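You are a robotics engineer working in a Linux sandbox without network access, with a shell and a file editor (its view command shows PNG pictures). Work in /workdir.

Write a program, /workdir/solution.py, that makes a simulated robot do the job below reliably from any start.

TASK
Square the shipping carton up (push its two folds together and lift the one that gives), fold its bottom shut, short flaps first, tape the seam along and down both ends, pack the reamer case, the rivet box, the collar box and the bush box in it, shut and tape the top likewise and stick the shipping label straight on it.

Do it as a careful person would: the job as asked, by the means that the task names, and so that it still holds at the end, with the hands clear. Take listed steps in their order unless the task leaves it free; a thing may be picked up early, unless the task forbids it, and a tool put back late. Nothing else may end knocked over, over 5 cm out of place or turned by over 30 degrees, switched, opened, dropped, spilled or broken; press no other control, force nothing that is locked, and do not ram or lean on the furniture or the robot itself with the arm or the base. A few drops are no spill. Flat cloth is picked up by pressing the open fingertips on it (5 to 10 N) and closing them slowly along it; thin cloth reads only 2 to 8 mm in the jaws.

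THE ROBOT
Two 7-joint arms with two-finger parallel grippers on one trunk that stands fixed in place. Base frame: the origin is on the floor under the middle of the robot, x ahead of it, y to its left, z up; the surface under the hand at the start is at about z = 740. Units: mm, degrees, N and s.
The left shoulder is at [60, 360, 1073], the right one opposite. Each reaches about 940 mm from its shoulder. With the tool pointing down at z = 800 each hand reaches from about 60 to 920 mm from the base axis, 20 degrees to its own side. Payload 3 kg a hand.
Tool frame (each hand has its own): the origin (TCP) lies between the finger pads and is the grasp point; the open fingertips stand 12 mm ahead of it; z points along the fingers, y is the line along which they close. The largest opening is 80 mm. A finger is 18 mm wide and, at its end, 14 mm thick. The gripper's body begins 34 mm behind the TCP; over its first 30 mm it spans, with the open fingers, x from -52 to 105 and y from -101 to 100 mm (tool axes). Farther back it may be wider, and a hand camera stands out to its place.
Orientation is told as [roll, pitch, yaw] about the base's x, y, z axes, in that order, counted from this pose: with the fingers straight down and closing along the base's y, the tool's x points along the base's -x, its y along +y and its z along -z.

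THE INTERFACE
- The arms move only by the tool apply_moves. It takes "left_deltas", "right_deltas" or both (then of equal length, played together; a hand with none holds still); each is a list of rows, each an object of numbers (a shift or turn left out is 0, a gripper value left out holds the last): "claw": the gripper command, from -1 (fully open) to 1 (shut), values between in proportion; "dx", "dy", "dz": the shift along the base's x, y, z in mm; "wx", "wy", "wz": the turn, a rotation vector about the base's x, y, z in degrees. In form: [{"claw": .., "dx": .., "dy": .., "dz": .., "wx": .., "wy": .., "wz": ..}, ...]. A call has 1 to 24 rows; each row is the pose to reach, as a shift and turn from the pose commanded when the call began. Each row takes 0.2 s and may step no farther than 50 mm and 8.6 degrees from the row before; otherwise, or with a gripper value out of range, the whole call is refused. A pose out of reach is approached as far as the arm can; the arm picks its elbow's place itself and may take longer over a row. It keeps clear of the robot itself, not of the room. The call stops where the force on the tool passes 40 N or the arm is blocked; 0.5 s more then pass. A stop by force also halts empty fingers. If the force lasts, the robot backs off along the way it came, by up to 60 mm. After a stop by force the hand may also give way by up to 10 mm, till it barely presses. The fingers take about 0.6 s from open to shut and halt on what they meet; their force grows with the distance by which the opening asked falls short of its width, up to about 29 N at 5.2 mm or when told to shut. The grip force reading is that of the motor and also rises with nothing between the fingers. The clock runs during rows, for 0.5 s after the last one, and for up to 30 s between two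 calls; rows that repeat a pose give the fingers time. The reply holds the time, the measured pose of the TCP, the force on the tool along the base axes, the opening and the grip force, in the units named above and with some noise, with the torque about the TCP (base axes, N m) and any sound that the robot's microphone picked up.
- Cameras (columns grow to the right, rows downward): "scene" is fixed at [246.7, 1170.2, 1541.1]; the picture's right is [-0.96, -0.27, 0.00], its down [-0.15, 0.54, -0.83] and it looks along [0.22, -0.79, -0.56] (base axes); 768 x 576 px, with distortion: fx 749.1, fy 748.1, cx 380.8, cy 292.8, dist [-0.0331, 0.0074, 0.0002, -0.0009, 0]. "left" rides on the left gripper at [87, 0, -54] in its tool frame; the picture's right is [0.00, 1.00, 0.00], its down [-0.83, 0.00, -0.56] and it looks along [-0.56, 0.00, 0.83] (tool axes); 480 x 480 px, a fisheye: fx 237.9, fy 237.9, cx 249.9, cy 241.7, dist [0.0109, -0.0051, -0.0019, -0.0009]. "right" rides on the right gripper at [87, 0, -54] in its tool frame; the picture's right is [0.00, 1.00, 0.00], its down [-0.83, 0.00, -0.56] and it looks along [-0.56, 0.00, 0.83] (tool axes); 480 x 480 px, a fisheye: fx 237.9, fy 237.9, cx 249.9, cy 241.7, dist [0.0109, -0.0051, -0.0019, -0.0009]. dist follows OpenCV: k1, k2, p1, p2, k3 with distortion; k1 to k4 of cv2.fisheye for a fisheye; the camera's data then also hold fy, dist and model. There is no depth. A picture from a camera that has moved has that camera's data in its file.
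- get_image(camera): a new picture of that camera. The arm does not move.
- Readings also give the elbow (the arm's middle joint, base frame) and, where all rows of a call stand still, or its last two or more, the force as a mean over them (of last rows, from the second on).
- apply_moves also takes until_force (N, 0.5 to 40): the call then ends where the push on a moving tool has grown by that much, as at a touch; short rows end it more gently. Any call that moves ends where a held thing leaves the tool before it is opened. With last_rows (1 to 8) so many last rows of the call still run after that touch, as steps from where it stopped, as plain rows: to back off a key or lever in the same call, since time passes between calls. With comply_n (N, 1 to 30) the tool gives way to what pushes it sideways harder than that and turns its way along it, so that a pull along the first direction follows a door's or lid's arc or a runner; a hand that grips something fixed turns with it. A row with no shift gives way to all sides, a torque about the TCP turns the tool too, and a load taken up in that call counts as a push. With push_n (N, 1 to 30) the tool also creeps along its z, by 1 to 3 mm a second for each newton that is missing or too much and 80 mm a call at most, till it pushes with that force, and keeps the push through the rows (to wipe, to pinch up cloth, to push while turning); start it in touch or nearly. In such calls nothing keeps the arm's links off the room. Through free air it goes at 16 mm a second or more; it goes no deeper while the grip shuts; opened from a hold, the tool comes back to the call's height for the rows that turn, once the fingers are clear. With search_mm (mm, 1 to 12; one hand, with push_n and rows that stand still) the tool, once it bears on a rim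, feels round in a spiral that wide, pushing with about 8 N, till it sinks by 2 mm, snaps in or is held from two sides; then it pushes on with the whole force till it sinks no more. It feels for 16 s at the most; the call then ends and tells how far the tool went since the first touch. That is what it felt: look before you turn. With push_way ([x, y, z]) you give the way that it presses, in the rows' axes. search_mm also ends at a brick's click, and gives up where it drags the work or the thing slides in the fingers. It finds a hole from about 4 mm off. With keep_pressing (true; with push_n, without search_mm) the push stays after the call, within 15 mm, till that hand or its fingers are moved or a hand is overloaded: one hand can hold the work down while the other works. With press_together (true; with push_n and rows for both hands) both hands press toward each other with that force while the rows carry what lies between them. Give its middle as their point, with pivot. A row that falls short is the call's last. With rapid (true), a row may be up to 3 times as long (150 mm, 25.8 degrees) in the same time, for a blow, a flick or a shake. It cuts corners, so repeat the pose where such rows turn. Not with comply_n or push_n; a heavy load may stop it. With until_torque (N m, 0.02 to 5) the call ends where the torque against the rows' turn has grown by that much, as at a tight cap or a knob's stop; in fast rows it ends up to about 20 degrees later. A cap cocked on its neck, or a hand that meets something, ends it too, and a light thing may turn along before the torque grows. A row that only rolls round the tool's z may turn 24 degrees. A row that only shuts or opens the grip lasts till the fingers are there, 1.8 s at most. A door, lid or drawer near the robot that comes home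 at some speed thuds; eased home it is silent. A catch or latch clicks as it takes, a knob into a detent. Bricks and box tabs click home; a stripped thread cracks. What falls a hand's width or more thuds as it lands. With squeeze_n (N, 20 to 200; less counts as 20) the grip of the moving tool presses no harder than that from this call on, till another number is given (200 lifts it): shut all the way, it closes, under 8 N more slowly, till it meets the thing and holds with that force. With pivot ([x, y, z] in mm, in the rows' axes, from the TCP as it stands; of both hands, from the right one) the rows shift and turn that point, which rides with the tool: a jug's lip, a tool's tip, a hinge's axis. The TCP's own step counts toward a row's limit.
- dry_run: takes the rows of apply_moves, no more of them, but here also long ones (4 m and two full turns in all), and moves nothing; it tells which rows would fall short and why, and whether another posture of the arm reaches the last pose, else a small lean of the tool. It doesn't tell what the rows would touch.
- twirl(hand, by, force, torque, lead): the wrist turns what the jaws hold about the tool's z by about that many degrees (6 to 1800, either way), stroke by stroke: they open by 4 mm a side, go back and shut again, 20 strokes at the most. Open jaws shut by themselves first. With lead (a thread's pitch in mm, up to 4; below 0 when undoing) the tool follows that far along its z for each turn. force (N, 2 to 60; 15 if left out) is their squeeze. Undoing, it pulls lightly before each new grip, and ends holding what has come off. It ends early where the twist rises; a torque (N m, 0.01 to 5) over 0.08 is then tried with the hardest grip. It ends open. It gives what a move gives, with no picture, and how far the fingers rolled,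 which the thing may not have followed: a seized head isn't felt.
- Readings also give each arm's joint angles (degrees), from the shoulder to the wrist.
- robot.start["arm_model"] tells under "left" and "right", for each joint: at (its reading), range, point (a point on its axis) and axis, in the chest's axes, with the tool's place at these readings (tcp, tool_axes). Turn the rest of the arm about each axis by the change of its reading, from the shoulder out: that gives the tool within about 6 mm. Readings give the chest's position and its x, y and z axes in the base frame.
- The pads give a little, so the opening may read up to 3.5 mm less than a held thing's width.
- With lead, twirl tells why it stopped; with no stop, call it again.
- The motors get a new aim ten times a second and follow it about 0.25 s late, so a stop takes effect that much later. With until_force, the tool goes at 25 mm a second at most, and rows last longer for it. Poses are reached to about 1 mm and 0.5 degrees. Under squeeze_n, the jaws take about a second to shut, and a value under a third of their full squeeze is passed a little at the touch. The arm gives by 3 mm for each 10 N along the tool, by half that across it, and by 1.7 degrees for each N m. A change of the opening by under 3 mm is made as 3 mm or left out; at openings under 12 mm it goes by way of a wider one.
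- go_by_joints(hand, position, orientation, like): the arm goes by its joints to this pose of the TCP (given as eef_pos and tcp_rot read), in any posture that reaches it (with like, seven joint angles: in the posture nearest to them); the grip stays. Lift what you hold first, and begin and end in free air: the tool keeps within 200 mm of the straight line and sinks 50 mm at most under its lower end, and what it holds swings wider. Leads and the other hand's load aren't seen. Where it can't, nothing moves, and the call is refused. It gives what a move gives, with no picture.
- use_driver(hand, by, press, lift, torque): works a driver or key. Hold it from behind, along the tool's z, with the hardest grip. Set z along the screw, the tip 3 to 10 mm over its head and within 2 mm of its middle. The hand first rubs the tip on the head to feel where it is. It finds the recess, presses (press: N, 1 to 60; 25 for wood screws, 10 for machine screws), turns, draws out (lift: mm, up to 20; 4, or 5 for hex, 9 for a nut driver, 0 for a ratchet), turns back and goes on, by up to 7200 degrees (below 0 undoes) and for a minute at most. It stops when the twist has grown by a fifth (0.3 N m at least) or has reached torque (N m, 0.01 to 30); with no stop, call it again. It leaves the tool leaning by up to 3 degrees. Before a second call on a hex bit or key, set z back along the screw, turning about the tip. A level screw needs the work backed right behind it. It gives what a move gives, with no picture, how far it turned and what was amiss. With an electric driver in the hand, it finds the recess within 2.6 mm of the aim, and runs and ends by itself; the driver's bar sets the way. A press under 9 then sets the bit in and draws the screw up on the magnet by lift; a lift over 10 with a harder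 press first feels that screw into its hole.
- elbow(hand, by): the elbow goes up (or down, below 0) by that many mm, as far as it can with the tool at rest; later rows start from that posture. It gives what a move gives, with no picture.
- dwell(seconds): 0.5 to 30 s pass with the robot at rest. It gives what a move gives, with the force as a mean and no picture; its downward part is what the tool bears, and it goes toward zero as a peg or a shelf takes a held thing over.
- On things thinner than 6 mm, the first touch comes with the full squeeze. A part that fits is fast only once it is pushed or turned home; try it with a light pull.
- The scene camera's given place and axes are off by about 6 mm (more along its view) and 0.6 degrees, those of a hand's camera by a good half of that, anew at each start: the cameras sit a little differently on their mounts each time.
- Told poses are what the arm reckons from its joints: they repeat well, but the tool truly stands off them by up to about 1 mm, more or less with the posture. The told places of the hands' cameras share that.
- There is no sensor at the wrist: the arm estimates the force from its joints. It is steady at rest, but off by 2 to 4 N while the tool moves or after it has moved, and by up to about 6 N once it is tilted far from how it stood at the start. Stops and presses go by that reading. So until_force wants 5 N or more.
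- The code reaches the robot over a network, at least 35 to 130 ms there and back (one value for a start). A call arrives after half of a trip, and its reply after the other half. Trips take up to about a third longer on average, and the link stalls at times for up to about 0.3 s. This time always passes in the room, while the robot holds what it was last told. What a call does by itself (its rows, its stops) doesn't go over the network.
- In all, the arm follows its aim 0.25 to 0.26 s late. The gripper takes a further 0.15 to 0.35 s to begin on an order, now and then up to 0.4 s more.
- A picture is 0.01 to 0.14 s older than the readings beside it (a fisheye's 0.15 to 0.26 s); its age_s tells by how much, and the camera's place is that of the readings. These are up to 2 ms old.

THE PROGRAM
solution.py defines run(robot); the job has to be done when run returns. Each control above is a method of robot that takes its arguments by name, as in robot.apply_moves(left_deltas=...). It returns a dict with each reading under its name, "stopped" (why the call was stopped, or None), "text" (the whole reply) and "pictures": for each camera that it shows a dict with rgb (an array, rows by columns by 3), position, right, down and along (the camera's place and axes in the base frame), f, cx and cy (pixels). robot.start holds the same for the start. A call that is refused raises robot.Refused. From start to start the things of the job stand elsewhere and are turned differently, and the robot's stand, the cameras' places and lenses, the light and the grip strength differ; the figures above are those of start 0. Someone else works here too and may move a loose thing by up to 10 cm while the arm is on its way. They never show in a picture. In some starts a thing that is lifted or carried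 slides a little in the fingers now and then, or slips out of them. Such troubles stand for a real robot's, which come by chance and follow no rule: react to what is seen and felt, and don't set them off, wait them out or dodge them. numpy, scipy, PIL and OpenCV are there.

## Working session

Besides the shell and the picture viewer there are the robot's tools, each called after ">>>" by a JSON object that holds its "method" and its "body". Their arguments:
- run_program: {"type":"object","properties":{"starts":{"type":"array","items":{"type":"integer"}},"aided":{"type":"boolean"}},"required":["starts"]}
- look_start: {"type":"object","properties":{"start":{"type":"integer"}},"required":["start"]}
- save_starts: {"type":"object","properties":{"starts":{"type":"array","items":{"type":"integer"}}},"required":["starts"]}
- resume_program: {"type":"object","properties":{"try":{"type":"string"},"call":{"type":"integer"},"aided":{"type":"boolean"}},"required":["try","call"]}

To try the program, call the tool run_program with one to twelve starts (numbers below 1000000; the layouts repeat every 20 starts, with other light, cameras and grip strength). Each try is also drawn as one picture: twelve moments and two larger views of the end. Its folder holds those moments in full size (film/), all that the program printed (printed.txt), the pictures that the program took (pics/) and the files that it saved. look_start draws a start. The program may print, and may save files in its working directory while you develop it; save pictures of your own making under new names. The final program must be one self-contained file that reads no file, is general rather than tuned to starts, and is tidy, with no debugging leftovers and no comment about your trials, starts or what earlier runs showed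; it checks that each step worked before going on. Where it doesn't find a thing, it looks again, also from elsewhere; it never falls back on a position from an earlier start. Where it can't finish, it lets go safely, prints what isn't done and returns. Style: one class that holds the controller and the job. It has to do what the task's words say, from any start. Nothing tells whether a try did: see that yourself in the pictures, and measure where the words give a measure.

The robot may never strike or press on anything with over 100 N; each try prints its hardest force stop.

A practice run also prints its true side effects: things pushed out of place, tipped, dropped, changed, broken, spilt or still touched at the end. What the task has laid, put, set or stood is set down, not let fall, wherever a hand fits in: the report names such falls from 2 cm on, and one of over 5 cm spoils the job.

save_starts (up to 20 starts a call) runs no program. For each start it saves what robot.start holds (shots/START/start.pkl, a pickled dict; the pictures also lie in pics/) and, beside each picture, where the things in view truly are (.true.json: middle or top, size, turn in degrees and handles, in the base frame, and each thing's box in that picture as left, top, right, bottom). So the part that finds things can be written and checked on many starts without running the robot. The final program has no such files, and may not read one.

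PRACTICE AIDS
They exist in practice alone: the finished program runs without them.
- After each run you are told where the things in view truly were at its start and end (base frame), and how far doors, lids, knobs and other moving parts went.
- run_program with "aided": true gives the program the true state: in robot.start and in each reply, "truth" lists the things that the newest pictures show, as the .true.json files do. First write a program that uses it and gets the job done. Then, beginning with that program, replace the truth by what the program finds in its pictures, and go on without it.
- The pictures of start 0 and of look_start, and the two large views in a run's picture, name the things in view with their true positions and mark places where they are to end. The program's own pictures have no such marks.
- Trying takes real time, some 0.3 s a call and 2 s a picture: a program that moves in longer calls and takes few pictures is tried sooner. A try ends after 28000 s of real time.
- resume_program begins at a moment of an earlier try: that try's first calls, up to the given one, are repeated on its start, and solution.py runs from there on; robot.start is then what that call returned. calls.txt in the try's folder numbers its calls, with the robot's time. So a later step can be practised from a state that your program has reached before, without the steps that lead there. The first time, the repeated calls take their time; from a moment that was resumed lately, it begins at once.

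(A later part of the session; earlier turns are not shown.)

>>> {"method": "run_program", "body": {"starts": [45,52,49,42,41,54,53], "aided": true}}

```text
start 45: the program ran to its end; ended at 860 s after 394 calls; force stops 1, the hardest at 40 N; side effects: none; picture: runs/078_start45/film.png
truly, at the start (base frame, mm): shipping carton middle [549.0, -183.0, 742.0], turned -81.0 degrees; reamer case middle [434.0, 62.0, 752.0], turned 56.0 degrees; shipping carton inside top [505.0, -189.0, 818.0], turned -81.0 degrees; rivet box middle [572.0, -14.0, 758.0], turned 167.0 degrees; collar box middle [620.0, 143.0, 758.0], turned 136.0 degrees; bush box middle [455.0, 328.0, 757.0], turned 78.0 degrees; shipping label middle [818.0, -415.0, 815.0], turned -89.0 degrees; shipping carton back bottom flap middle [484.0, -344.0, 751.0], turned to 0.0 degrees (shut 90.0, open 0.0); shipping carton front bottom flap middle [462.0, -196.0, 742.0], turned to 0.0 degrees (shut 90.0, open 0.0); shipping carton left bottom flap middle [461.0, -166.0, 748.0], turned to 0.0 degrees (shut 90.0, open 0.0); shipping carton back wall middle [572.0, -331.0, 751.0], turned to 178.0 degrees (shut 90.0, open 0.0); shipping carton left wall middle [545.0, -153.0, 748.0], turned to 2.0 degrees (shut 90.0, open 0.0); shipping carton back top flap middle [660.0, -317.0, 751.0], turned to 0.0 degrees (shut 90.0, open 0.0); shipping carton front top flap middle [637.0, -169.0, 742.0], turned to 0.0 degrees (shut 90.0, open 0.0); shipping carton left top flap middle [629.0, -140.0, 748.0], turned to 0.0 degrees (shut 90.0, open 0.0); red tape gun middle [576.0, -500.0, 769.0], turned -15.0 degrees
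truly, at the end (base frame, mm): shipping carton middle [560.0, 83.0, 792.0], turned -1.0 degrees; shipping label middle [561.0, 45.0, 845.0], turned -92.0 degrees; red tape gun middle [569.0, -492.0, 769.0], turned -13.0 degrees; shipping carton front top flap middle [559.0, 45.0, 843.0], turned to 90.0 degrees (shut 90.0, open 0.0); green tray middle [492.0, 553.0, 757.0], turned -90.0 degrees; shipping carton back top flap middle [559.0, -33.0, 843.0], turned to 89.8 degrees (shut 90.0, open 0.0); shipping carton back wall middle [558.0, -71.0, 792.0], turned to 91.0 degrees (shut 90.0, open 0.0); shipping carton left top flap middle [490.0, 8.0, 839.0], turned to 89.7 degrees (shut 90.0, open 0.0); shipping carton left wall middle [452.0, 8.0, 792.0], turned to 89.0 degrees (shut 90.0, open 0.0); shipping carton right top flap middle [628.0, 4.0, 839.0], turned to 89.7 degrees (shut 90.0, open 0.0); red tray middle [697.0, 550.0, 757.0], turned -90.0 degrees
truly, parts that move: shipping carton back bottom flap turns from 90 (shut) to 0 (open) degrees: 0 at the start, -89.9 to 90.1 on the way, 90 at the end; shipping carton front bottom flap turns from 90 (shut) to 0 (open) degrees: 0 at the start, -89.1 to 90.1 on the way, 90 at the end; shipping carton left bottom flap turns from 90 (shut) to 0 (open) degrees: 0 at the start, 0 to 101.6 on the way, 89.7 at the end; shipping carton back wall turns from 90 (shut) to 0 (open) degrees: 178 at the start, 45.2 to 178 on the way, 91 at the end; shipping carton left wall turns from 90 (shut) to 0 (open) degrees: 2 at the start, 2 to 134.8 on the way, 89 at the end; shipping carton back top flap turns from 90 (shut) to 0 (open) degrees: 0 at the start, -88.6 to 90 on the way, 89.8 at the end; shipping carton front top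 flap turns from 90 (shut) to 0 (open) degrees: 0 at the start, -89.2 to 90.1 on the way, 90 at the end; shipping carton left top flap turns from 90 (shut) to 0 (open) degrees: 0 at the start, -1.2 to 101.3 on the way, 89.7 at the end
Trouble: stopped in row 2 (right hand): the force on the tool passed its limit at 40 N (the readings are from after the stop)
The carton is packed, taped and labelled.

start 52: the program ran to its end; ended at 902 s after 425 calls; force stops 0; side effects: none; picture: runs/078_start52/film.png
truly, at the start (base frame, mm): shipping carton middle [587.0, -151.0, 742.0], turned -110.0 degrees; reamer case middle [460.0, 307.0, 752.0], turned 17.0 degrees; shipping carton inside top [545.0, -136.0, 818.0], turned -110.0 degrees; rivet box middle [497.0, 197.0, 758.0], turned -6.0 degrees; collar box middle [673.0, 75.0, 758.0], turned 141.0 degrees; bush box middle [352.0, -13.0, 757.0], turned 5.0 degrees; shipping label middle [737.0, -414.0, 815.0], turned -69.0 degrees; shipping carton back bottom flap middle [453.0, -262.0, 751.0], turned to 0.0 degrees (shut 90.0, open 0.0); shipping carton back wall middle [536.0, -292.0, 751.0], turned to 178.0 degrees (shut 90.0, open 0.0); shipping carton back top flap middle [620.0, -322.0, 751.0], turned to 0.0 degrees (shut 90.0, open 0.0); shipping carton front bottom flap middle [503.0, -121.0, 742.0], turned to 0.0 degrees (shut 90.0, open 0.0); red tape gun middle [505.0, -504.0, 769.0], turned -1.0 degrees; shipping carton left bottom flap middle [517.0, -94.0, 748.0], turned to 0.0 degrees (shut 90.0, open 0.0); shipping carton left wall middle [597.0, -122.0, 748.0], turned to 2.0 degrees (shut 90.0, open 0.0); shipping carton front top flap middle [670.0, -180.0, 742.0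], turned to 0.0 degrees (shut 90.0, open 0.0); shipping carton left top flap middle [677.0, -151.0, 748.0], turned to 0.0 degrees (shut 90.0, open 0.0)
truly, at the end (base frame, mm): shipping carton middle [581.0, 261.0, 805.0], turned -52.0 degrees; reamer case middle [443.0, 312.0, 752.0], turned 22.0 degrees; shipping carton inside top [516.0, 218.0, 763.0], turned -52.0 degrees; rivet box middle [618.0, 355.0, 758.0], turned 0.0 degrees; collar box middle [538.0, 187.0, 775.0], turned 127.0 degrees; bush box middle [578.0, 225.0, 773.0], turned 128.0 degrees; shipping label middle [737.0, -414.0, 815.0], turned -69.0 degrees; shipping carton left top flap middle [484.0, 264.0, 869.0], turned to 79.2 degrees (shut 90.0, open 0.0); shipping carton front top flap middle [611.0, 272.0, 880.0], turned to -46.6 degrees (shut 90.0, open 0.0); shipping carton left wall middle [456.0, 298.0, 821.0], turned to 89.7 degrees (shut 90.0, open 0.0); shipping carton back top flap middle [446.0, 143.0, 886.0], turned to -46.9 degrees (shut 90.0, open 0.0); shipping carton left bottom flap middle [474.0, 272.0, 769.0], turned to 89.6 degrees (shut 90.0, open 0.0); shipping carton back wall middle [460.0, 166.0, 809.0], turned to 90.3 degrees (shut 90.0, open 0.0); shipping carton right top flap middle [597.0, 120.0, 877.0], turned to -6.6 degrees (shut 90.0, open 0.0); shipping carton front bottom flap middle [546.0, 242.0, 755.0], turned to 89.2 degrees (shut 90.0, open 0.0); shipping carton back bottom flap middle [485.0, 194.0, 757.0], turned to 88.4 degrees (shut 90.0, open 0.0)
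truly, parts that move: shipping carton back bottom flap turns from 90 (shut) to 0 (open) degrees: 0 at the start, -88.4 to 90.3 on the way, 88.4 at the end; shipping carton back wall turns from 90 (shut) to 0 (open) degrees: 178 at the start, 45 to 178 on the way, 90.3 at the end; shipping carton back top flap turns from 90 (shut) to 0 (open) degrees: 0 at the start, -88.6 to 3.1 on the way, -46.9 at the end; shipping carton front bottom flap turns from 90 (shut) to 0 (open) degrees: 0 at the start, -89.2 to 90.3 on the way, 89.2 at the end; shipping carton left bottom flap turns from 90 (shut) to 0 (open) degrees: 0 at the start, 0 to 99.9 on the way, 89.6 at the end; shipping carton left wall turns from 90 (shut) to 0 (open) degrees: 2 at the start, 2 to 135 on the way, 89.7 at the end; shipping carton front top flap turns from 90 (shut) to 0 (open) degrees: 0 at the start, -88 to 2.9 on the way, -46.6 at the end; shipping carton left top flap turns from 90 (shut) to 0 (open) degrees: 0 at the start, 0 to 140.5 on the way, 79.2 at the end
Trouble: the bush box does not go into the carton
Trouble: stopped in row 2 (left hand): the held thing left the tool
Trouble: the carton cannot be found
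Trouble: the carton cannot be found
Trouble: the carton cannot be found
Trouble: the carton cannot be found
Trouble: the carton cannot be found
Trouble: the carton cannot be found
Not done: pack the collar box; pack the reamer case; pack the rivet box; shut the top; tape the top; stick the label on

start 49: the program ran to its end; ended at 812 s after 383 calls; force stops 0; side effects: none; picture: runs/078_start49/film.png
truly, at the start (base frame, mm): shipping carton middle [475.0, -37.0, 742.0], turned -83.0 degrees; reamer case middle [626.0, 129.0, 752.0], turned -179.0 degrees; shipping carton inside top [431.0, -42.0, 818.0], turned -83.0 degrees; rivet box middle [529.0, 349.0, 758.0], turned 178.0 degrees; collar box middle [534.0, 244.0, 758.0], turned -62.0 degrees; bush box middle [415.0, 234.0, 757.0], turned 104.0 degrees; shipping label middle [795.0, -364.0, 815.0], turned -70.0 degrees; shipping carton back top flap middle [581.0, -175.0, 751.0], turned to 0.0 degrees (shut 90.0, open 0.0); shipping carton back wall middle [493.0, -186.0, 751.0], turned to 178.0 degrees (shut 90.0, open 0.0); label feeder middle [819.0, -355.0, 777.0], turned -70.0 degrees; shipping carton front top flap middle [563.0, -26.0, 742.0], turned to 0.0 degrees (shut 90.0, open 0.0); shipping carton left top flap middle [556.0, 3.0, 748.0], turned to 0.0 degrees (shut 90.0, open 0.0); leaflet middle [886.0, 28.0, 873.0], turned -92.0 degrees; shipping carton left wall middle [472.0, -7.0, 748.0], turned to 2.0 degrees (shut 90.0, open 0.0); shipping carton back bottom flap middle [405.0, -196.0, 751.0], turned to 0.0 degrees (shut 90.0, open 0.0); shipping carton left bottom flap middle [387.0, -17.0, 748.0], turned to 0.0 degrees (shut 90.0, open 0.0)
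truly, at the end (base frame, mm): shipping carton middle [557.0, 78.0, 792.0], turned -1.0 degrees; shipping label middle [555.0, 38.0, 845.0], turned -90.0 degrees; red tape gun middle [496.0, -457.0, 769.0], turned -19.0 degrees; shipping carton front top flap middle [556.0, 40.0, 843.0], turned to 90.2 degrees (shut 90.0, open 0.0); shipping carton back top flap middle [559.0, -37.0, 843.0], turned to 90.1 degrees (shut 90.0, open 0.0); shipping carton back wall middle [559.0, -76.0, 792.0], turned to 91.7 degrees (shut 90.0, open 0.0); shipping carton left top flap middle [489.0, 4.0, 839.0], turned to 89.9 degrees (shut 90.0, open 0.0); shipping carton right top flap middle [627.0, -1.0, 839.0], turned to 89.9 degrees (shut 90.0, open 0.0); shipping carton left wall middle [451.0, 3.0, 792.0], turned to 88.3 degrees (shut 90.0, open 0.0); red tray middle [647.0, 600.0, 757.0], turned -90.0 degrees; label feeder middle [819.0, -355.0, 777.0], turned -70.0 degrees
truly, parts that move: shipping carton back top flap turns from 90 (shut) to 0 (open) degrees: 0 at the start, -89.2 to 90.3 on the way, 90.1 at the end; shipping carton back wall turns from 90 (shut) to 0 (open) degrees: 178 at the start, 45 to 178 on the way, 91.7 at the end; shipping carton front top flap turns from 90 (shut) to 0 (open) degrees: 0 at the start, -88.5 to 90.3 on the way, 90.2 at the end; shipping carton left top flap turns from 90 (shut) to 0 (open) degrees: 0 at the start, -1.1 to 100.8 on the way, 89.9 at the end; shipping carton left wall turns from 90 (shut) to 0 (open) degrees: 2 at the start, 2 to 135 on the way, 88.3 at the end; shipping carton back bottom flap turns from 90 (shut) to 0 (open) degrees: 0 at the start, -89.8 to 90.2 on the way, 90 at the end; shipping carton left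 bottom flap turns from 90 (shut) to 0 (open) degrees: 0 at the start, 0 to 102.2 on the way, 89.7 at the end; shipping carton front bottom flap turns from 90 (shut) to 0 (open) degrees: 0 at the start, -90 to 90.3 on the way, 90.1 at the end
Trouble: stopped in row 2 (left hand): the held thing left the tool
The carton is packed, taped and labelled.

start 42: the program ran to its end; ended at 917 s after 432 calls; force stops 0; side effects: none; picture: runs/078_start42/film.png
truly, at the start (base frame, mm): shipping carton middle [438.0, -53.0, 742.0], turned -66.0 degrees; reamer case middle [593.0, 319.0, 752.0], turned -127.0 degrees; shipping carton inside top [397.0, -71.0, 818.0], turned -66.0 degrees; rivet box middle [438.0, 159.0, 758.0], turned 101.0 degrees; collar box middle [526.0, 186.0, 758.0], turned -107.0 degrees; bush box middle [456.0, 360.0, 757.0], turned -80.0 degrees; shipping label middle [730.0, -368.0, 815.0], turned -97.0 degrees; shipping carton right top flap middle [589.0, -182.0, 744.0], turned to -0.0 degrees (shut 90.0, open 0.0); shipping carton back top flap middle [580.0, -153.0, 751.0], turned to 0.0 degrees (shut 90.0, open 0.0); label feeder middle [756.0, -371.0, 777.0], turned -97.0 degrees; shipping carton right wall middle [512.0, -217.0, 744.0], turned to 2.0 degrees (shut 90.0, open 0.0); shipping carton back wall middle [499.0, -190.0, 751.0], turned to 178.0 degrees (shut 90.0, open 0.0); red tape gun middle [511.0, -447.0, 769.0], turned 14.0 degrees; shipping carton right bottom flap middle [434.0, -252.0, 744.0], turned to -0.0 degrees (shut 90.0, open 0.0); shipping carton left top flap middle [503.0, 9.0, 748.0], turned to 0.0 degrees (shut 90.0, open 0.0); shipping carton back bottom flap middle [418.0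, -226.0, 751.0], turned to 0.0 degrees (shut 90.0, open 0.0)
truly, at the end (base frame, mm): shipping carton middle [562.0, 86.0, 792.0], turned -3.0 degrees; shipping label middle [555.0, 47.0, 845.0], turned -92.0 degrees; red tape gun middle [504.0, -448.0, 769.0], turned 16.0 degrees; shipping carton back top flap middle [562.0, -30.0, 843.0], turned to 89.8 degrees (shut 90.0, open 0.0); shipping carton front top flap middle [560.0, 48.0, 843.0], turned to 90.0 degrees (shut 90.0, open 0.0); shipping carton back wall middle [560.0, -68.0, 792.0], turned to 92.4 degrees (shut 90.0, open 0.0); label feeder middle [756.0, -371.0, 777.0], turned -97.0 degrees; shipping carton left top flap middle [493.0, 14.0, 839.0], turned to 89.7 degrees (shut 90.0, open 0.0); green tray middle [442.0, 603.0, 757.0], turned -90.0 degrees; shipping carton right top flap middle [630.0, 4.0, 839.0], turned to 89.7 degrees (shut 90.0, open 0.0); shipping carton left wall middle [454.0, 14.0, 792.0], turned to 87.5 degrees (shut 90.0, open 0.0); red tray middle [647.0, 600.0, 757.0], turned -90.0 degrees
truly, parts that move: shipping carton right top flap turns from 90 (shut) to 0 (open) degrees: -0 at the start, -0 to 96.9 on the way, 89.7 at the end; shipping carton back top flap turns from 90 (shut) to 0 (open) degrees: 0 at the start, -88.9 to 90.1 on the way, 89.8 at the end; shipping carton right wall turns from 90 (shut) to 0 (open) degrees: 2 at the start, 2 to 135 on the way, 87.5 at the end; shipping carton back wall turns from 90 (shut) to 0 (open) degrees: 178 at the start, 45 to 178 on the way, 92.4 at the end; shipping carton right bottom flap turns from 90 (shut) to 0 (open) degrees: -0 at the start, -0.1 to 101.3 on the way, 89.7 at the end; shipping carton left top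 flap turns from 90 (shut) to 0 (open) degrees: 0 at the start, -1.6 to 101.6 on the way, 89.7 at the end; shipping carton back bottom flap turns from 90 (shut) to 0 (open) degrees: 0 at the start, -89.6 to 90.1 on the way, 90 at the end; shipping carton front top flap turns from 90 (shut) to 0 (open) degrees: 0 at the start, -89.3 to 90.1 on the way, 90 at the end
Trouble: stopped in row 4 (left hand): the held thing left the tool
Trouble: stopped in row 8 (left hand): the held thing left the tool
The carton is packed, taped and labelled.

start 41: the program ran to its end; ended at 992 s after 521 calls; force stops 0; side effects: none; picture: runs/078_start41/film.png
truly, at the start (base frame, mm): shipping carton middle [405.0, 57.0, 742.0], turned -107.0 degrees; reamer case middle [430.0, 303.0, 752.0], turned 146.0 degrees; shipping carton inside top [362.0, 70.0, 818.0], turned -107.0 degrees; rivet box middle [280.0, 281.0, 758.0], turned -52.0 degrees; collar box middle [592.0, 346.0, 758.0], turned 5.0 degrees; bush box middle [379.0, 450.0, 757.0], turned -23.0 degrees; shipping label middle [756.0, -206.0, 815.0], turned -83.0 degrees; shipping carton back wall middle [361.0, -87.0, 751.0], turned to 178.0 degrees (shut 90.0, open 0.0); shipping carton back top flap middle [446.0, -113.0, 751.0], turned to 0.0 degrees (shut 90.0, open 0.0); shipping carton back bottom flap middle [276.0, -61.0, 751.0], turned to 0.0 degrees (shut 90.0, open 0.0); shipping carton front top flap middle [490.0, 31.0, 742.0], turned to 0.0 degrees (shut 90.0, open 0.0); shipping carton left wall middle [413.0, 85.0, 748.0], turned to 2.0 degrees (shut 90.0, open 0.0); shipping carton left top flap middle [495.0, 61.0, 748.0], turned to 0.0 degrees (shut 90.0, open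 0.0); shipping carton right bottom flap middle [271.0, -91.0, 744.0], turned to -0.0 degrees (shut 90.0, open 0.0); shipping carton front bottom flap middle [320.0, 82.0, 742.0], turned to 0.0 degrees (shut 90.0, open 0.0); shipping carton left bottom flap middle [332.0, 110.0, 748.0], turned to 0.0 degrees (shut 90.0, open 0.0)
truly, at the end (base frame, mm): shipping carton middle [459.0, 226.0, 792.0], turned 12.0 degrees; shipping label middle [492.0, 150.0, 845.0], turned 179.0 degrees; red tape gun middle [510.0, -233.0, 769.0], turned 8.0 degrees; shipping carton back top flap middle [488.0, 114.0, 843.0], turned to 89.9 degrees (shut 90.0, open 0.0); shipping carton back wall middle [496.0, 77.0, 792.0], turned to 92.3 degrees (shut 90.0, open 0.0); shipping carton front top flap middle [467.0, 188.0, 843.0], turned to 90.1 degrees (shut 90.0, open 0.0); shipping carton left top flap middle [410.0, 138.0, 839.0], turned to 89.8 degrees (shut 90.0, open 0.0); red tray middle [547.0, 750.0, 757.0], turned -90.0 degrees; shipping carton right top flap middle [545.0, 164.0, 839.0], turned to 89.8 degrees (shut 90.0, open 0.0); label feeder middle [781.0, -202.0, 777.0], turned -83.0 degrees; shipping carton left wall middle [373.0, 129.0, 792.0], turned to 87.7 degrees (shut 90.0, open 0.0); green tray middle [342.0, 753.0, 757.0], turned -90.0 degrees; shipping carton right wall middle [582.0, 173.0, 792.0], turned to 87.7 degrees (shut 90.0, open 0.0); shipping carton front bottom flap middle [467.0, 188.0, 742.0], turned to 90.0 degrees (shut 90.0, open 0.0)
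truly, parts that move: shipping carton back wall turns from 90 (shut) to 0 (open) degrees: 178 at the start, 45.5 to 178 on the way, 92.3 at the end; shipping carton back top flap turns from 90 (shut) to 0 (open) degrees: 0 at the start, -89.6 to 90.3 on the way, 89.9 at the end; shipping carton back bottom flap turns from 90 (shut) to 0 (open) degrees: 0 at the start, -90.6 to 90.3 on the way, 90 at the end; shipping carton front top flap turns from 90 (shut) to 0 (open) degrees: 0 at the start, -88.8 to 90.3 on the way, 90.1 at the end; shipping carton left wall turns from 90 (shut) to 0 (open) degrees: 2 at the start, 2 to 134.5 on the way, 87.7 at the end; shipping carton left top flap turns from 90 (shut) to 0 (open) degrees: 0 at the start, 0 to 99.9 on the way, 89.8 at the end; shipping carton right bottom flap turns from 90 (shut) to 0 (open) degrees: -0 at the start, -0 to 104.1 on the way, 89.7 at the end; shipping carton front bottom flap turns from 90 (shut) to 0 (open) degrees: 0 at the start, -90.2 to 90.3 on the way, 90 at the end
Trouble: the label does not lie straight on the carton
Trouble: the label does not lie straight on the carton
Trouble: the label does not lie straight on the carton
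Trouble: the label does not lie straight on the carton
Trouble: the label does not lie straight on the carton
Trouble: the label does not lie straight on the carton
Not done: stick the label on

start 54: the program ran to its end; ended at 856 s after 408 calls; force stops 0; side effects: none; picture: runs/078_start54/film.png
truly, at the start (base frame, mm): shipping carton middle [377.0, -59.0, 742.0], turned -89.0 degrees; reamer case middle [457.0, 288.0, 752.0], turned -137.0 degrees; shipping carton inside top [333.0, -60.0, 818.0], turned -89.0 degrees; rivet box middle [578.0, 226.0, 758.0], turned -101.0 degrees; collar box middle [308.0, 158.0, 758.0], turned -179.0 degrees; bush box middle [329.0, 259.0, 757.0], turned 126.0 degrees; shipping label middle [651.0, -352.0, 815.0], turned -121.0 degrees; leaflet middle [734.0, 62.0, 873.0], turned -91.0 degrees; shipping carton back top flap middle [469.0, -207.0, 751.0], turned to 0.0 degrees (shut 90.0, open 0.0); shipping carton front top flap middle [466.0, -58.0, 742.0], turned to 0.0 degrees (shut 90.0, open 0.0); shipping carton left top flap middle [462.0, -28.0, 748.0], turned to 0.0 degrees (shut 90.0, open 0.0); shipping carton back wall middle [380.0, -209.0, 751.0], turned to 178.0 degrees (shut 90.0, open 0.0); shipping carton left wall middle [377.0, -29.0, 748.0], turned to 2.0 degrees (shut 90.0, open 0.0); label feeder middle [674.0, -366.0, 777.0], turned -121.0 degrees; shipping carton back bottom flap middle [291.0, -210.0, 751.0], turned to 0.0 degrees (shut 90.0, open 0.0); shipping carton front bottom flap middle [289.0, -60.0, 742.0], turned to 0.0 degrees (shut 90.0, open 0.0)
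truly, at the end (base frame, mm): shipping carton middle [475.0, 150.0, 792.0], turned -1.0 degrees; shipping label middle [474.0, 113.0, 845.0], turned -90.0 degrees; red tape gun middle [402.0, -431.0, 769.0], turned 14.0 degrees; label feeder middle [674.0, -366.0, 777.0], turned -121.0 degrees; shipping carton front top flap middle [474.0, 112.0, 843.0], turned to 90.2 degrees (shut 90.0, open 0.0); red tray middle [547.0, 600.0, 757.0], turned -90.0 degrees; shipping carton back top flap middle [479.0, 34.0, 843.0], turned to 90.1 degrees (shut 90.0, open 0.0); shipping carton back wall middle [478.0, -4.0, 792.0], turned to 92.3 degrees (shut 90.0, open 0.0); green tray middle [342.0, 603.0, 757.0], turned -90.0 degrees; shipping carton left top flap middle [408.0, 75.0, 839.0], turned to 89.9 degrees (shut 90.0, open 0.0); shipping carton right top flap middle [545.0, 71.0, 839.0], turned to 89.9 degrees (shut 90.0, open 0.0); shipping carton front bottom flap middle [474.0, 112.0, 742.0], turned to 90.0 degrees (shut 90.0, open 0.0); shipping carton left wall middle [370.0, 74.0, 792.0], turned to 87.7 degrees (shut 90.0, open 0.0); shipping carton right wall middle [583.0, 72.0, 792.0], turned to 87.7 degrees (shut 90.0, open 0.0)
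truly, parts that move: shipping carton back top flap turns from 90 (shut) to 0 (open) degrees: 0 at the start, -89.3 to 90.3 on the way, 90.1 at the end; shipping carton front top flap turns from 90 (shut) to 0 (open) degrees: 0 at the start, -88.9 to 90.3 on the way, 90.2 at the end; shipping carton left top flap turns from 90 (shut) to 0 (open) degrees: 0 at the start, -1.8 to 101.7 on the way, 89.9 at the end; shipping carton back wall turns from 90 (shut) to 0 (open) degrees: 178 at the start, 45.1 to 178 on the way, 92.3 at the end; shipping carton left wall turns from 90 (shut) to 0 (open) degrees: 2 at the start, 2 to 134.9 on the way, 87.7 at the end; shipping carton back bottom flap turns from 90 (shut) to 0 (open) degrees: 0 at the start, -90 to 90.3 on the way, 90 at the end; shipping carton front bottom flap turns from 90 (shut) to 0 (open) degrees: 0 at the start, -89.8 to 90.3 on the way, 90 at the end; shipping carton left bottom flap turns from 90 (shut) to 0 (open) degrees: 0 at the start, 0 to 101.5 on the way, 89.7 at the end
Trouble: a pose is out of reach
The carton is packed, taped and labelled.

start 53: the program ran to its end; ended at 813 s after 379 calls; force stops 0; side effects: none; picture: runs/078_start53/film.png
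truly, at the start (base frame, mm): shipping carton middle [522.0, 33.0, 742.0], turned -101.0 degrees; reamer case middle [537.0, 205.0, 752.0], turned 18.0 degrees; shipping carton inside top [478.0, 41.0, 818.0], turned -101.0 degrees; rivet box middle [309.0, 338.0, 758.0], turned -95.0 degrees; collar box middle [494.0, 333.0, 758.0], turned 39.0 degrees; bush box middle [392.0, 192.0, 757.0], turned 166.0 degrees; shipping label middle [685.0, -335.0, 815.0], turned -115.0 degrees; shipping carton back wall middle [494.0, -115.0, 751.0], turned to 178.0 degrees (shut 90.0, open 0.0); shipping carton back top flap middle [581.0, -131.0, 751.0], turned to 0.0 degrees (shut 90.0, open 0.0); shipping carton back bottom flap middle [406.0, -98.0, 751.0], turned to 0.0 degrees (shut 90.0, open 0.0); red tape gun middle [412.0, -359.0, 769.0], turned 7.0 degrees; shipping carton front top flap middle [609.0, 16.0, 742.0], turned to 0.0 degrees (shut 90.0, open 0.0); shipping carton left wall middle [527.0, 62.0, 748.0], turned to 2.0 degrees (shut 90.0, open 0.0); shipping carton front bottom flap middle [434.0, 49.0, 742.0], turned to 0.0 degrees (shut 90.0, open 0.0); shipping carton left top flap middle [611.0, 46.0, 748.0], turned to 0.0 degrees (shut 90.0, open 0.0); shipping carton left bottom flap middle [444.0, 78.0, 748.0], turned to 0.0 degrees (shut 90.0, open 0.0)
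truly, at the end (base frame, mm): shipping carton middle [503.0, 131.0, 792.0], turned -1.0 degrees; shipping label middle [497.0, 92.0, 845.0], turned -91.0 degrees; red tape gun middle [403.0, -358.0, 769.0], turned 8.0 degrees; shipping carton front top flap middle [503.0, 93.0, 843.0], turned to 90.2 degrees (shut 90.0, open 0.0); label feeder middle [709.0, -346.0, 777.0], turned -115.0 degrees; shipping carton back top flap middle [505.0, 16.0, 843.0], turned to 90.1 degrees (shut 90.0, open 0.0); shipping carton back wall middle [504.0, -23.0, 792.0], turned to 91.6 degrees (shut 90.0, open 0.0); shipping carton left top flap middle [435.0, 56.0, 839.0], turned to 89.9 degrees (shut 90.0, open 0.0); red tray middle [547.0, 650.0, 757.0], turned -90.0 degrees; shipping carton right top flap middle [573.0, 52.0, 839.0], turned to 89.9 degrees (shut 90.0, open 0.0); green tray middle [342.0, 653.0, 757.0], turned -90.0 degrees; shipping carton left wall middle [397.0, 56.0, 792.0], turned to 88.4 degrees (shut 90.0, open 0.0)
truly, parts that move: shipping carton back wall turns from 90 (shut) to 0 (open) degrees: 178 at the start, 45 to 178 on the way, 91.6 at the end; shipping carton back top flap turns from 90 (shut) to 0 (open) degrees: 0 at the start, -89.6 to 90.3 on the way, 90.1 at the end; shipping carton back bottom flap turns from 90 (shut) to 0 (open) degrees: 0 at the start, -90.3 to 90.3 on the way, 90 at the end; shipping carton front top flap turns from 90 (shut) to 0 (open) degrees: 0 at the start, -88.7 to 90.3 on the way, 90.2 at the end; shipping carton left wall turns from 90 (shut) to 0 (open) degrees: 2 at the start, 2 to 135 on the way, 88.4 at the end; shipping carton front bottom flap turns from 90 (shut) to 0 (open) degrees: 0 at the start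, -90.5 to 90.3 on the way, 90 at the end; shipping carton left top flap turns from 90 (shut) to 0 (open) degrees: 0 at the start, -1 to 101.1 on the way, 89.9 at the end; shipping carton left bottom flap turns from 90 (shut) to 0 (open) degrees: 0 at the start, 0 to 101.4 on the way, 89.7 at the end
The carton is packed, taped and labelled.
```

```bash
cd /workdir; grep -n "STEP\|MISHAP" runs/078_start52/log.txt | cut -c1-120 | sed -n 10,30p; n=$(grep -n "STEP ('bush" runs/078_start52/log.txt | head -1 | cut -d: -f1); sed -n "$((n-2)),$((n+75))p" runs/078_start52/log.txt | sed 's/Q\[[^]]*\]//g; s/M\[[^]]*\]//g' | cut -c1-230
```

```text
181:STEP set_upright #178
192:STEP spread #189
201:STEP ('bush box',) #198
214:MISHAP the bush box does not go into the carton
243:MISHAP stopped in row 2 (left hand): the held thing left the tool
294:STEP ('collar box',) #302
312:MISHAP the carton cannot be found
326:MISHAP the carton cannot be found
340:MISHAP the carton cannot be found
354:MISHAP the carton cannot be found
368:MISHAP the carton cannot be found
382:MISHAP the carton cannot be found
#196 t=418.0 find_carton L [683 123 993] [   0  -18 -135] F[ 0 -1  1]  o60  R [ 434 -127  993] [  0 -18  45] F[ 1 -1 -1]  o60  
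    CARTON [557.8  -2.1] yaw 0.4 moved 1 flaps [-48 -50   0   2] shear 0 fit 0.48; err [-1.7 -2.1] Bb=90 Bt=-49 fbf=90 ftf=-48 lbf=90 ltf=0 lw=90 rbf=90 rtf=0
STEP ('bush box',) #198
#199 t=422.7 park R [ 420 -540 1100] [0 0 0] F[-1 -2 -1]  o60  
#200 t=424.0 park R [ 420 -540 1100] [0 0 0] F[-1 -2 -1]  o60  
#201 t=427.4 hover L [350   6 870] [ 10   0 -87] F[ 1 -1  1]  o76  
    SEEN bush box [352.1 -13.5 774. ] 4.4 fit [0.66] err [ 0.1 -0.5] -0.6 tilt 0
#203 t=429.3 pick L [351   4 799] [ 10   0 -86] F[0 0 0]  o76  
#204 t=430.9 pick L [350   4 779] [ 10   0 -86] F[ 0 -1  1]  o76  
#205 t=432.6 pick L [351   4 779] [ 10   0 -86] F[-1 -2  1]  o60g22  
#206 t=433.7 pick L [351   4 824] [  0   0 -86] F[ 0 -2 -2]  o60g22  
#207 t=439.1 pack L [548  12 958] [ 0  6 82] F[-1  0  0]  o60g21  
#208 t=440.1 pack L [557  12 959] [ 0  6 90] F[-1  0  1]  o60g22  
#209 t=441.8 pack L [561  11 912] [-1  6 90] F[ 3 -2 14]  o63g22  
#210 t=446.7 pack L [558  12 807] [ 0  7 90] F[ 3 -1  2]  o62g21  stopped in row 22 (left hand): the force on the tool changed by as much as was asked; the commanded pose now lies on the row's line, as far along as the tool got
MISHAP the bush box does not go into the carton
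#211 PIC scene Bb=90.0 Bt=-62.4 Bw=90.3 carton [598.0, 113.0, 792.0] yaw -10.0 tilt 90 fbf=90.1 lbf=89.8 ltf=140.5 lw=89.7 rbf=89.8 rw=89.7
#214 t=447.9 let_go L [558  13 807] [ 0  6 90] F[ 2 -3  2]  o62g21  R [ 420 -540 1100] [0 0 0] F[ 0  0 -1]  o60  
#215 t=448.9 raise_elbow L [558  13 807] [ 0  6 90] F[ 1 -2  1]  o62g22   left hand out of reach, approached as far as the arm can: row 1
#216 t=452.2 let_go L [ 558   12 1000] [ 0  6 90] F[ 1  0 -1]  o62g21  
#217 t=457.6 set_down L [350   4 999] [  0  -1 -85] F[ 1  0 -2]  o62g21  
#218 t=459.1 set_down L [351   4 796] [  0  -1 -85] F[ 1  0 -2]  o62g21  
#219 t=460.9 set_down L [351   3 779] [  0  -1 -85] F[ 1 -2 -2]  o62g20  
#220 t=462.2 set_down L [351   3 779] [  0  -1 -85] F[ 1 -2  0]  o76  
#221 t=463.5 set_down L [350   4 870] [  0  -1 -85] F[ 1 -2  1]  o76  
#222 t=464.7 let_go L [350   3 870] [  0  -1 -85] F[ 1 -2  1]  o80  
#223 t=466.0 let_go L [350   4 919] [  0  -1 -85] F[2 0 0]  o80  
#224 t=467.8 let_go R [ 420 -540 1100] [0 0 0] F[ 1 -1  1]  o80  
#225 t=468.5 let_go R [ 420 -540 1100] [0 0 0] F[ 1 -1  0]  o80  
#226 t=471.4 let_go L [ 479  340 1060] [  0  -1 -50] F[1 0 0]  o80  
#227 t=473.1 go_by_joints L [ 480  340 1060] [  0   0 -50] F[ 1 -1  1]  o80  
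#228 t=475.3 let_go R [ 480 -340 1060] [ 0  0 50] F[-1 -3 -1]  o80  
#229 t=476.3 go_by_joints R [ 480 -340 1060] [ 0  0 50] F[ 0 -3 -1]  o80  
#230 t=479.9 find_carton L [682 122 993] [   0  -18 -135] F[ 1 -1  1]  o80  R [ 433 -127  994] [  0 -18  45] F[ 0 -3  2]  o80  
#233 t=483.9 find_carton L [558 182 982] [  0 -11 -90] F[ 2 -2  1]  o80  R [ 558 -186  982] [  0 -11  90] F[ 1 -2  0]  o80  
    CARTON [566.3  40.1] yaw -7.8 moved 43 flaps [-46 -52 -10  80] shear 0 fit 0.44; [567.   38.9] yaw -7.8 moved 42 flaps [-50 -50 -10  80] shear 0 fit 0.45; err [-0.5 -1.6] Bb=90 Bt=-48 fbf=90 ftf=-48 lbf=90 ltf=79 lw=90 rbf=90 
#236 t=490.2 park R [ 420 -540 1100] [0 0 0] F[ 0 -3  0]  o80  
#237 t=491.5 park R [ 420 -540 1100] [0 0 0] F[ 0 -3  0]  o80  
#238 t=494.7 hover L [350   3 870] [ 10   0 -86] F[ 2 -1  0]  o76  
    SEEN bush box [354.6 -17.  774. ] 6.0 fit [0.66] err [-0.4 -1. ] 0.0 tilt 0
#240 t=496.6 pick L [353   0 798] [ 10   0 -84] F[2 0 0]  o76  
#241 t=498.1 pick L [353  -1 780] [ 10   0 -84] F[ 1 -1  0]  o76  
#242 t=499.9 pick L [353   0 780] [ 10   0 -84] F[ 2 -1  1]  o60g22  
#243 t=500.8 pick L [353   0 805] [  4   0 -84] F[ 0 -2  0]  o30  stopped in row 2 (left hand): the held thing left the tool; the commanded pose is now the measured one
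MISHAP stopped in row 2 (left hand): the held thing left the tool
#244 PIC scene Bb=90.0 Bt=-48.5 Bw=90.3 carton [578.0, 117.0, 792.0] yaw -8.0 tilt 90 fbf=90.1 ftf=-47.6 lbf=89.8 ltf=79.2 lw=89.7 rbf=89.8
#247 t=502.0 let_go L [353   0 806] [  4   0 -84] F[ 1 -2  0]  o0g16  R [ 420 -540 1100] [0 0 0] F[ 0 -2 -2]  o80  
#248 t=503.5 let_go L [353   0 806] [  4   0 -84] F[ 1 -2  0]  o20  
#249 t=504.9 let_go L [349   0 855] [  4   0 -84] F[1 1 0]  o20  
#250 t=506.0 let_go R [ 420 -540 1100] [0 0 0] F[ 0 -2 -2]  o80  
#251 t=506.8 let_go R [ 420 -540 1100] [0 0 0] F[ 0 -2 -2]  o80  
#252 t=509.9 let_go L [ 480  341 1060] [  0   0 -50] F[ 1 -1  0]  o20  
#253 t=511.0 go_by_joints L [ 480  340 1061] [  0   0 -50] F[ 1 -1  1]  o20  
#254 t=513.1 let_go R [ 480 -339 1060] [ 0  0 50] F[ 2 -1  0]  o80  
#255 t=513.9 go_by_joints R [ 480 -340 1060] [ 0  0 50] F[ 2 -2  0]  o80  
#256 t=517.5 find_carton L [682 123 993] [   0  -18 -135] F[1 0 1]  o20  R [ 433 -127  994] [  0 -18  45] F[ 1 -1 -1]  o80  
#259 t=521.5 find_carton L [558 182 982] [  0 -11 -90] F[ 1 -2  0]  o20  R [ 558 -187  982] [  0 -11  90] F[-2 -1 -1]  o80  
    CARTON [567.4  41.7] yaw -8.5 moved 45 flaps [-46 -52 -10  80] shear 0 fit 0.42; [567.6  38.7] yaw -8.0 moved 42 flaps [-48 -50  -6  80] shear 0 fit 0.45; err [ 0.1 -1.8] Bt=-48 fbf=90 ftf=-48 lbf=90 ltf=79 lw=90 rbf=90 rtf=-7
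#262 t=527.6 park R [ 420 -540 1100] [0 0 0] F[ 1 -2  0]  o80  
#263 t=533.0 pack L [570  52 985] [ 0  6 82] F[ 0 -1  1]  o80  
#264 t=533.9 pack L [570  52 958] [ 0  6 82] F[ 0 -2  1]  o80  
#266 t=537.3 look_over L [ 534  230 1122] [ 0 19  0] F[0 0 1]  o80  R [ 534 -230 1120] [ 0 19  0] F[ 1 -2 -1]  o80  
    SEEN bush box [358.1 -16.5 774. ] 4.6 fit [0.39] err [-3.9 -0.5] -0.4 tilt 0
#269 t=542.0 park R [ 420 -540 1100] [0 0 0] F[ 1 -1  0]  o80  
#270 t=543.4 park R [ 420 -540 1100] [0 0 0] F[ 1 -1  0]  o80  
#271 t=546.5 hover L [358 -17 859] [0 0 5] F[ 1 -1  1]  o61  
    SEEN bush box [361.9 -17.  774. ] 5.0 fit [0.82] err [-0.1 -1. ] -0.0 tilt 0
#273 t=549.0 pick L [362 -17 796] [0 0 5] F[ 0 -1  0]  o61  
#274 t=551.0 pick L [362 -17 769] [0 0 5] F[ 0 -2  0]  o61  
#275 t=552.9 pick L [362 -17 769] [0 0 5] F[ 0 -3  1]  o45g22  
#276 t=554.1 pick L [362 -16 813] [0 0 5] F[ 1 -1 -2]  o45g22  
#277 t=559.0 set_down L [692 265 784] [0 0 0] F[ 0 -1 -2]  o45g22  
#278 t=560.7 set_down L [692 265 769] [0 0 0] F[2 0 1]  o45g22  
#279 t=562.1 set_down L [692 265 768] [0 0 0] F[1 0 2]  o59  
#280 t=563.6 set_down L [692 265 859] [0 0 0] F[ 0 -1  1]  o59  
    SEEN bush box [691.5 264.7 774. ] 0.0 fit [0.69] err [-1.5 -0.3] 0.0 tilt 0
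#282 t=565.2 park R [ 420 -540 1100] [0 0 0] F[ 0 -1 -2]  o80  
#283 t=569.4 hover L [691 281 868] [  0   0 -90] F[1 0 0]  o76  
```

```bash
cd /workdir; grep "^#20[1-9]\|^#210" runs/078_start52/log.txt | cut -c1-200; ls runs/078_start52/pics | sed -n 25,40p; ls runs/078_start52/film; grep -n "pack L" runs/075_start52/log.txt | head -3; grep "bush" runs/078_start52/log.txt | head -5
```

```text
#201 t=427.4 hover L [350   6 870] [ 10   0 -87] F[ 1 -1  1] M[-0.03, 0.23, 0.1] o76 Q[ 26   6  24 148 -29  22 -11] 
#203 t=429.3 pick L [351   4 799] [ 10   0 -86] F[0 0 0] M[-0.05, 0.08, 0.15] o76 Q[ 32  19  14 144 -49  16   7] 
#204 t=430.9 pick L [350   4 779] [ 10   0 -86] F[ 0 -1  1] M[0.01, 0.03, 0.16] o76 Q[ 35  23  11 142 -53  15  11] 
#205 t=432.6 pick L [351   4 779] [ 10   0 -86] F[-1 -2  1] M[0.04, 0.03, 0.23] o60g22 Q[ 35  23  11 142 -54  15  11] 
#206 t=433.7 pick L [351   4 824] [  0   0 -86] F[ 0 -2 -2] M[0.21, 0.11, -0.05] o60g22 Q[ 16  17  32 144 -23  24 -18] 
#207 t=439.1 pack L [548  12 958] [ 0  6 82] F[-1  0  0] M[0.03, 0.25, 0.13] o60g21 Q[ 11  16  24 117  -2  45 118] 
#208 t=440.1 pack L [557  12 959] [ 0  6 90] F[-1  0  1] M[0.04, 0.13, 0.01] o60g22 Q[ 37  16  -3 116   8  45 118] 
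#209 t=441.8 pack L [561  11 912] [-1  6 90] F[ 3 -2 14] M[0.13, -0.25, 0.0] o63g22 Q[ 37  20  -3 117   9  39 117] 
#210 t=446.7 pack L [558  12 807] [ 0  7 90] F[ 3 -1  2] M[0.04, 0.26, -0.02] o62g21 Q[ 44  33  -9 116  22  29 108] stopped in row 22 (left hand): the force on the tool changed by as much as was asked
018_right.json
018_right.png
021_left.json
021_left.png
022_right.json
022_right.png
026_left.json
026_left.png
037_left.json
037_left.png
041_left.json
041_left.png
052_left.json
052_left.png
055_left.json
055_left.png
00_0s.png
01_40s.png
02_80s.png
03_106s.png
04_172s.png
05_249s.png
06_341s.png
07_447s.png
08_589s.png
09_716s.png
10_847s.png
11_902s.png
    SEEN bush box [347.6 -13.5 774. ] 4.6 fit [0.24, 0.26, 0.33] err [-4.4 -0.5] -0.4 tilt 0
    SEEN bush box [350.9 -11.8 774. ] 3.4 fit [0.44] err [-1.1  1.2] -1.6 tilt 0
STEP ('bush box',) #198
    SEEN bush box [352.1 -13.5 774. ] 4.4 fit [0.66] err [ 0.1 -0.5] -0.6 tilt 0
MISHAP the bush box does not go into the carton
```

```bash
cd /workdir; n=$(grep -n "STEP stick_label" runs/078_start41/log.txt | head -1 | cut -d: -f1); sed -n "$((n-4)),$((n+36))p" runs/078_start41/log.txt | cut -c1-210; ls runs/078_start41 | grep "take_label\|press_label\|mishap"
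```

```text
    TAPE 1.0
STEP stow_gun #343
#344 t=747.8 hover_gun R [ 509 -250  959] [0 0 9] F[-1  1  1] M[-0.02, -0.15, 0.11] o56 Q[ -9  -5  23 143   3  42   3] 
    SEEN red tape gun [ 419.4 -263.3  769. ] 9.1 fit ([0.72], True) err [-0.6  0.7] 1.1 tilt 0
STEP stick_label #345
#346 t=752.0 stand_by L [ 481  501 1059] [  0   0 -50] F[ 1 -1 -2] M[0.15, -0.02, -0.07] o80 Q[  1 -18 -19 139  -7  58 -63] R [ 480 -178 1060] [ 0  0 50] F[-1  0  2] M[0.08, -0.26, 0.05] o56 Q[  0 -16  22 136  
#347 t=755.0 take_label R [ 729 -208  955] [0 0 7] F[-1  0  2] M[0.16, -0.2, 0.08] o40 Q[ -1  32  17  92 -11  58  12] 
    SEEN shipping label [ 757.2 -204.8  815. ] 7.2 fit [0.73] err [1.2 1.2] 0.2 tilt 0
#349 t=757.6 go_by_joints R [ 696 -213  955] [-33   0  97] F[0 0 0] M[-0.01, -0.16, -0.02] o40 Q[-48  37  62 118 -82  28 -28] 
#350 t=759.5 take_label R [ 697 -212  828] [-33   0  97] F[-1  2  2] M[-0.04, -0.12, 0.01] o40 Q[ -37   50   48  112 -105   26  -11] 
#351 t=761.3 take_label R [ 720 -210  828] [-33   0  97] F[-1  1  2] M[-0.02, -0.11, -0.02] o40 Q[ -36   53   49  108 -102   27  -15] 
#352 t=763.3 take_label R [ 719 -210  844] [-33   0  97] F[ 0  1 -1] M[0.08, -0.18, -0.08] o40 Q[-37  51  50 109 -99  27 -17] 
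#353 t=765.2 take_label R [ 718 -210  846] [-33   0  97] F[-3  0  5] M[-0.03, -0.12, -0.16] o0g25 Q[-37  51  50 109 -99  27 -17] 
#354 t=770.2 take_label R [ 741 -207  955] [-33   0  97] F[0 3 0] M[-0.19, -0.13, -0.21] o0g25 Q[-42  44  60 109 -80  31 -33] 
#356 t=774.0 lay_label R [454 194 963] [-55   0  99] F[-2  2  0] M[-0.14, -0.08, -0.27] o0g25 Q[   9   40   61  113 -107   66   28] 
#357 t=779.4 lay_label R [441 192 880] [-44   0  99] F[-1  1  3] M[0.02, -0.2, -0.15] o0g25 Q[  10   49   58  111 -104   63   26] 
#358 t=780.7 lay_label R [440 193 878] [-40   0  98] F[-3 -3 12] M[0.07, -0.34, -0.12] o1g25 Q[   9   50   59  110 -102   61   24] 
#359 t=783.7 lay_label R [439 193 881] [-41   0  98] F[-1  1  1] M[0.09, -0.18, -0.09] o9 Q[   9   49   59  110 -102   62   25] 
#360 t=786.3 lay_label R [416 189 886] [-40   0  99] F[-1  2  0] M[0.02, -0.15, -0.14] o9 Q[   9   47   60  113 -100   62   25] 
#361 t=788.9 lay_label R [368 181 954] [-40   0  99] F[ 0  2 -1] M[-0.1, -0.28, -0.04] o7 Q[  4  38  70 120 -90  64  23] 
STEP press_label #361
#362 t=792.4 press_label R [525 206 917] [0 0 9] F[-2  0  2] M[0.1, -0.26, 0.06] o20 Q[ 11  63  63  75 -55  74  66] 
#363 t=793.4 press_label R [525 206 872] [0 0 9] F[0 2 2] M[0.01, -0.07, 0.0] o20 Q[ 12  66  61  76 -58  71  67] 
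#364 t=795.0 press_label R [525 207 866] [0 0 9] F[-2  4  4] M[-0.02, -0.06, -0.03] o21 Q[ 12  66  61  76 -58  70  67] stopped in row 5 (right hand): the force on the tool changed by as much as was asked; the c
#365 t=795.7 press_label R [526 203 871] [0 0 9] F[-1  2  0] M[-0.16, 0.09, 0.01] o20 Q[ 11  66  61  77 -58  70  67] 
#366 t=796.6 press_label R [488 198 871] [0 0 9] F[-2  1  2] M[-0.08, -0.32, 0.03] o20 Q[  8  62  62  86 -58  67  72] 
#367 t=798.3 press_label R [487 199 863] [0 0 9] F[-2  2  2] M[-0.15, -0.3, -0.06] o20 Q[  9  63  61  86 -58  67  72] stopped in row 6 (right hand): the force on the tool changed by as much as was asked; the co
#368 t=799.1 press_label R [488 198 872] [0 0 9] F[-1  0  0] M[0.01, -0.17, -0.05] o20 Q[  9  62  61  86 -57  67  71] 
#369 t=800.0 press_label R [449 191 872] [0 0 9] F[-2  1  1] M[0.0, -0.28, 0.04] o20 Q[  7  58  62  94 -57  64  76] 
#370 t=802.0 press_label R [449 192 858] [0 0 9] F[0 2 2] M[-0.15, -0.08, -0.05] o20 Q[  7  60  61  94 -58  63  77] stopped in row 7 (right hand): the force on the tool changed by as much as was asked; the comm
#371 t=802.7 press_label R [448 193 872] [0 0 9] F[0 1 0] M[-0.05, -0.13, -0.04] o20 Q[  7  59  62  94 -57  64  76] 
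#372 t=804.3 press_label R [488 199 987] [0 0 9] F[-2  2  0] M[-0.17, -0.39, 0.03] o80 Q[  7  54  68  82 -50  77  68] 
MISHAP the label does not lie straight on the carton
#374 PIC scene Bt=90.0 Bw=92.3 LABEL [492.0, 150.0, 845.0] yaw 179.0 tilt 0 z [845.0, 845.0] carton [459.0, 226.0, 792.0] yaw 12.0 tilt 90 fbf=90.0 ftf=90.2 ltf=89.9 lw=87.7 rtf=89.9 rw=87.7
#377 t=805.6 let_go L [ 481  501 1059] [  0   0 -50] F[ 0 -1  0] M[0.06, -0.12, -0.09] o80 Q[  1 -18 -19 139  -6  58 -63] R [488 199 987] [0 0 9] F[-2  1  0] M[-0.13, -0.37, 0.03] o80 Q[  7  54  68  82 -50  77 
#378 t=806.8 let_go L [ 481  501 1059] [  0   0 -50] F[ 0 -1  0] M[0.06, -0.13, -0.09] o80 Q[  1 -18 -19 139  -6  58 -63] 
#379 t=807.5 let_go L [ 481  501 1059] [  0   0 -50] F[ 0 -1  0] M[0.06, -0.12, -0.1] o80 Q[  1 -18 -19 139  -6  58 -63] 
#380 t=808.7 let_go R [488 199 987] [0 0 9] F[-2  1  0] M[-0.14, -0.38, 0.03] o80 Q[  7  54  68  82 -50  77  68] 
#381 t=810.1 let_go R [ 488  198 1037] [0 0 9] F[-1  2  1] M[-0.15, -0.3, -0.02] o80 Q[  8  51  69  79 -47  81  67] 
#382 t=811.4 let_go L [ 480  501 1060] [  0   0 -50] F[-1 -1 -2] M[0.07, -0.11, -0.12] o80 Q[  1 -18 -19 139  -7  58 -63] 
#383 t=812.4 go_by_joints L [ 480  501 1060] [  0   0 -50] F[-1  0 -2] M[0.12, -0.25, -0.06] o80 Q[ -5 -18 -13 139  -4  58 -65] 
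v_348_take_label_right.pkl
v_355_take_label_right.pkl
v_373_press_label_right.pkl
v_375_mishap_left.pkl
v_376_mishap_right.pkl
v_400_press_label_right.pkl
v_402_mishap_left.pkl
v_403_mishap_right.pkl
v_427_press_label_right.pkl
v_429_mishap_left.pkl
v_430_mishap_right.pkl
v_454_press_label_right.pkl
v_456_mishap_left.pkl
v_457_mishap_right.pkl
v_481_press_label_right.pkl
v_483_mishap_left.pkl
v_484_mishap_right.pkl
v_508_press_label_right.pkl
v_510_mishap_left.pkl
v_511_mishap_right.pkl
```

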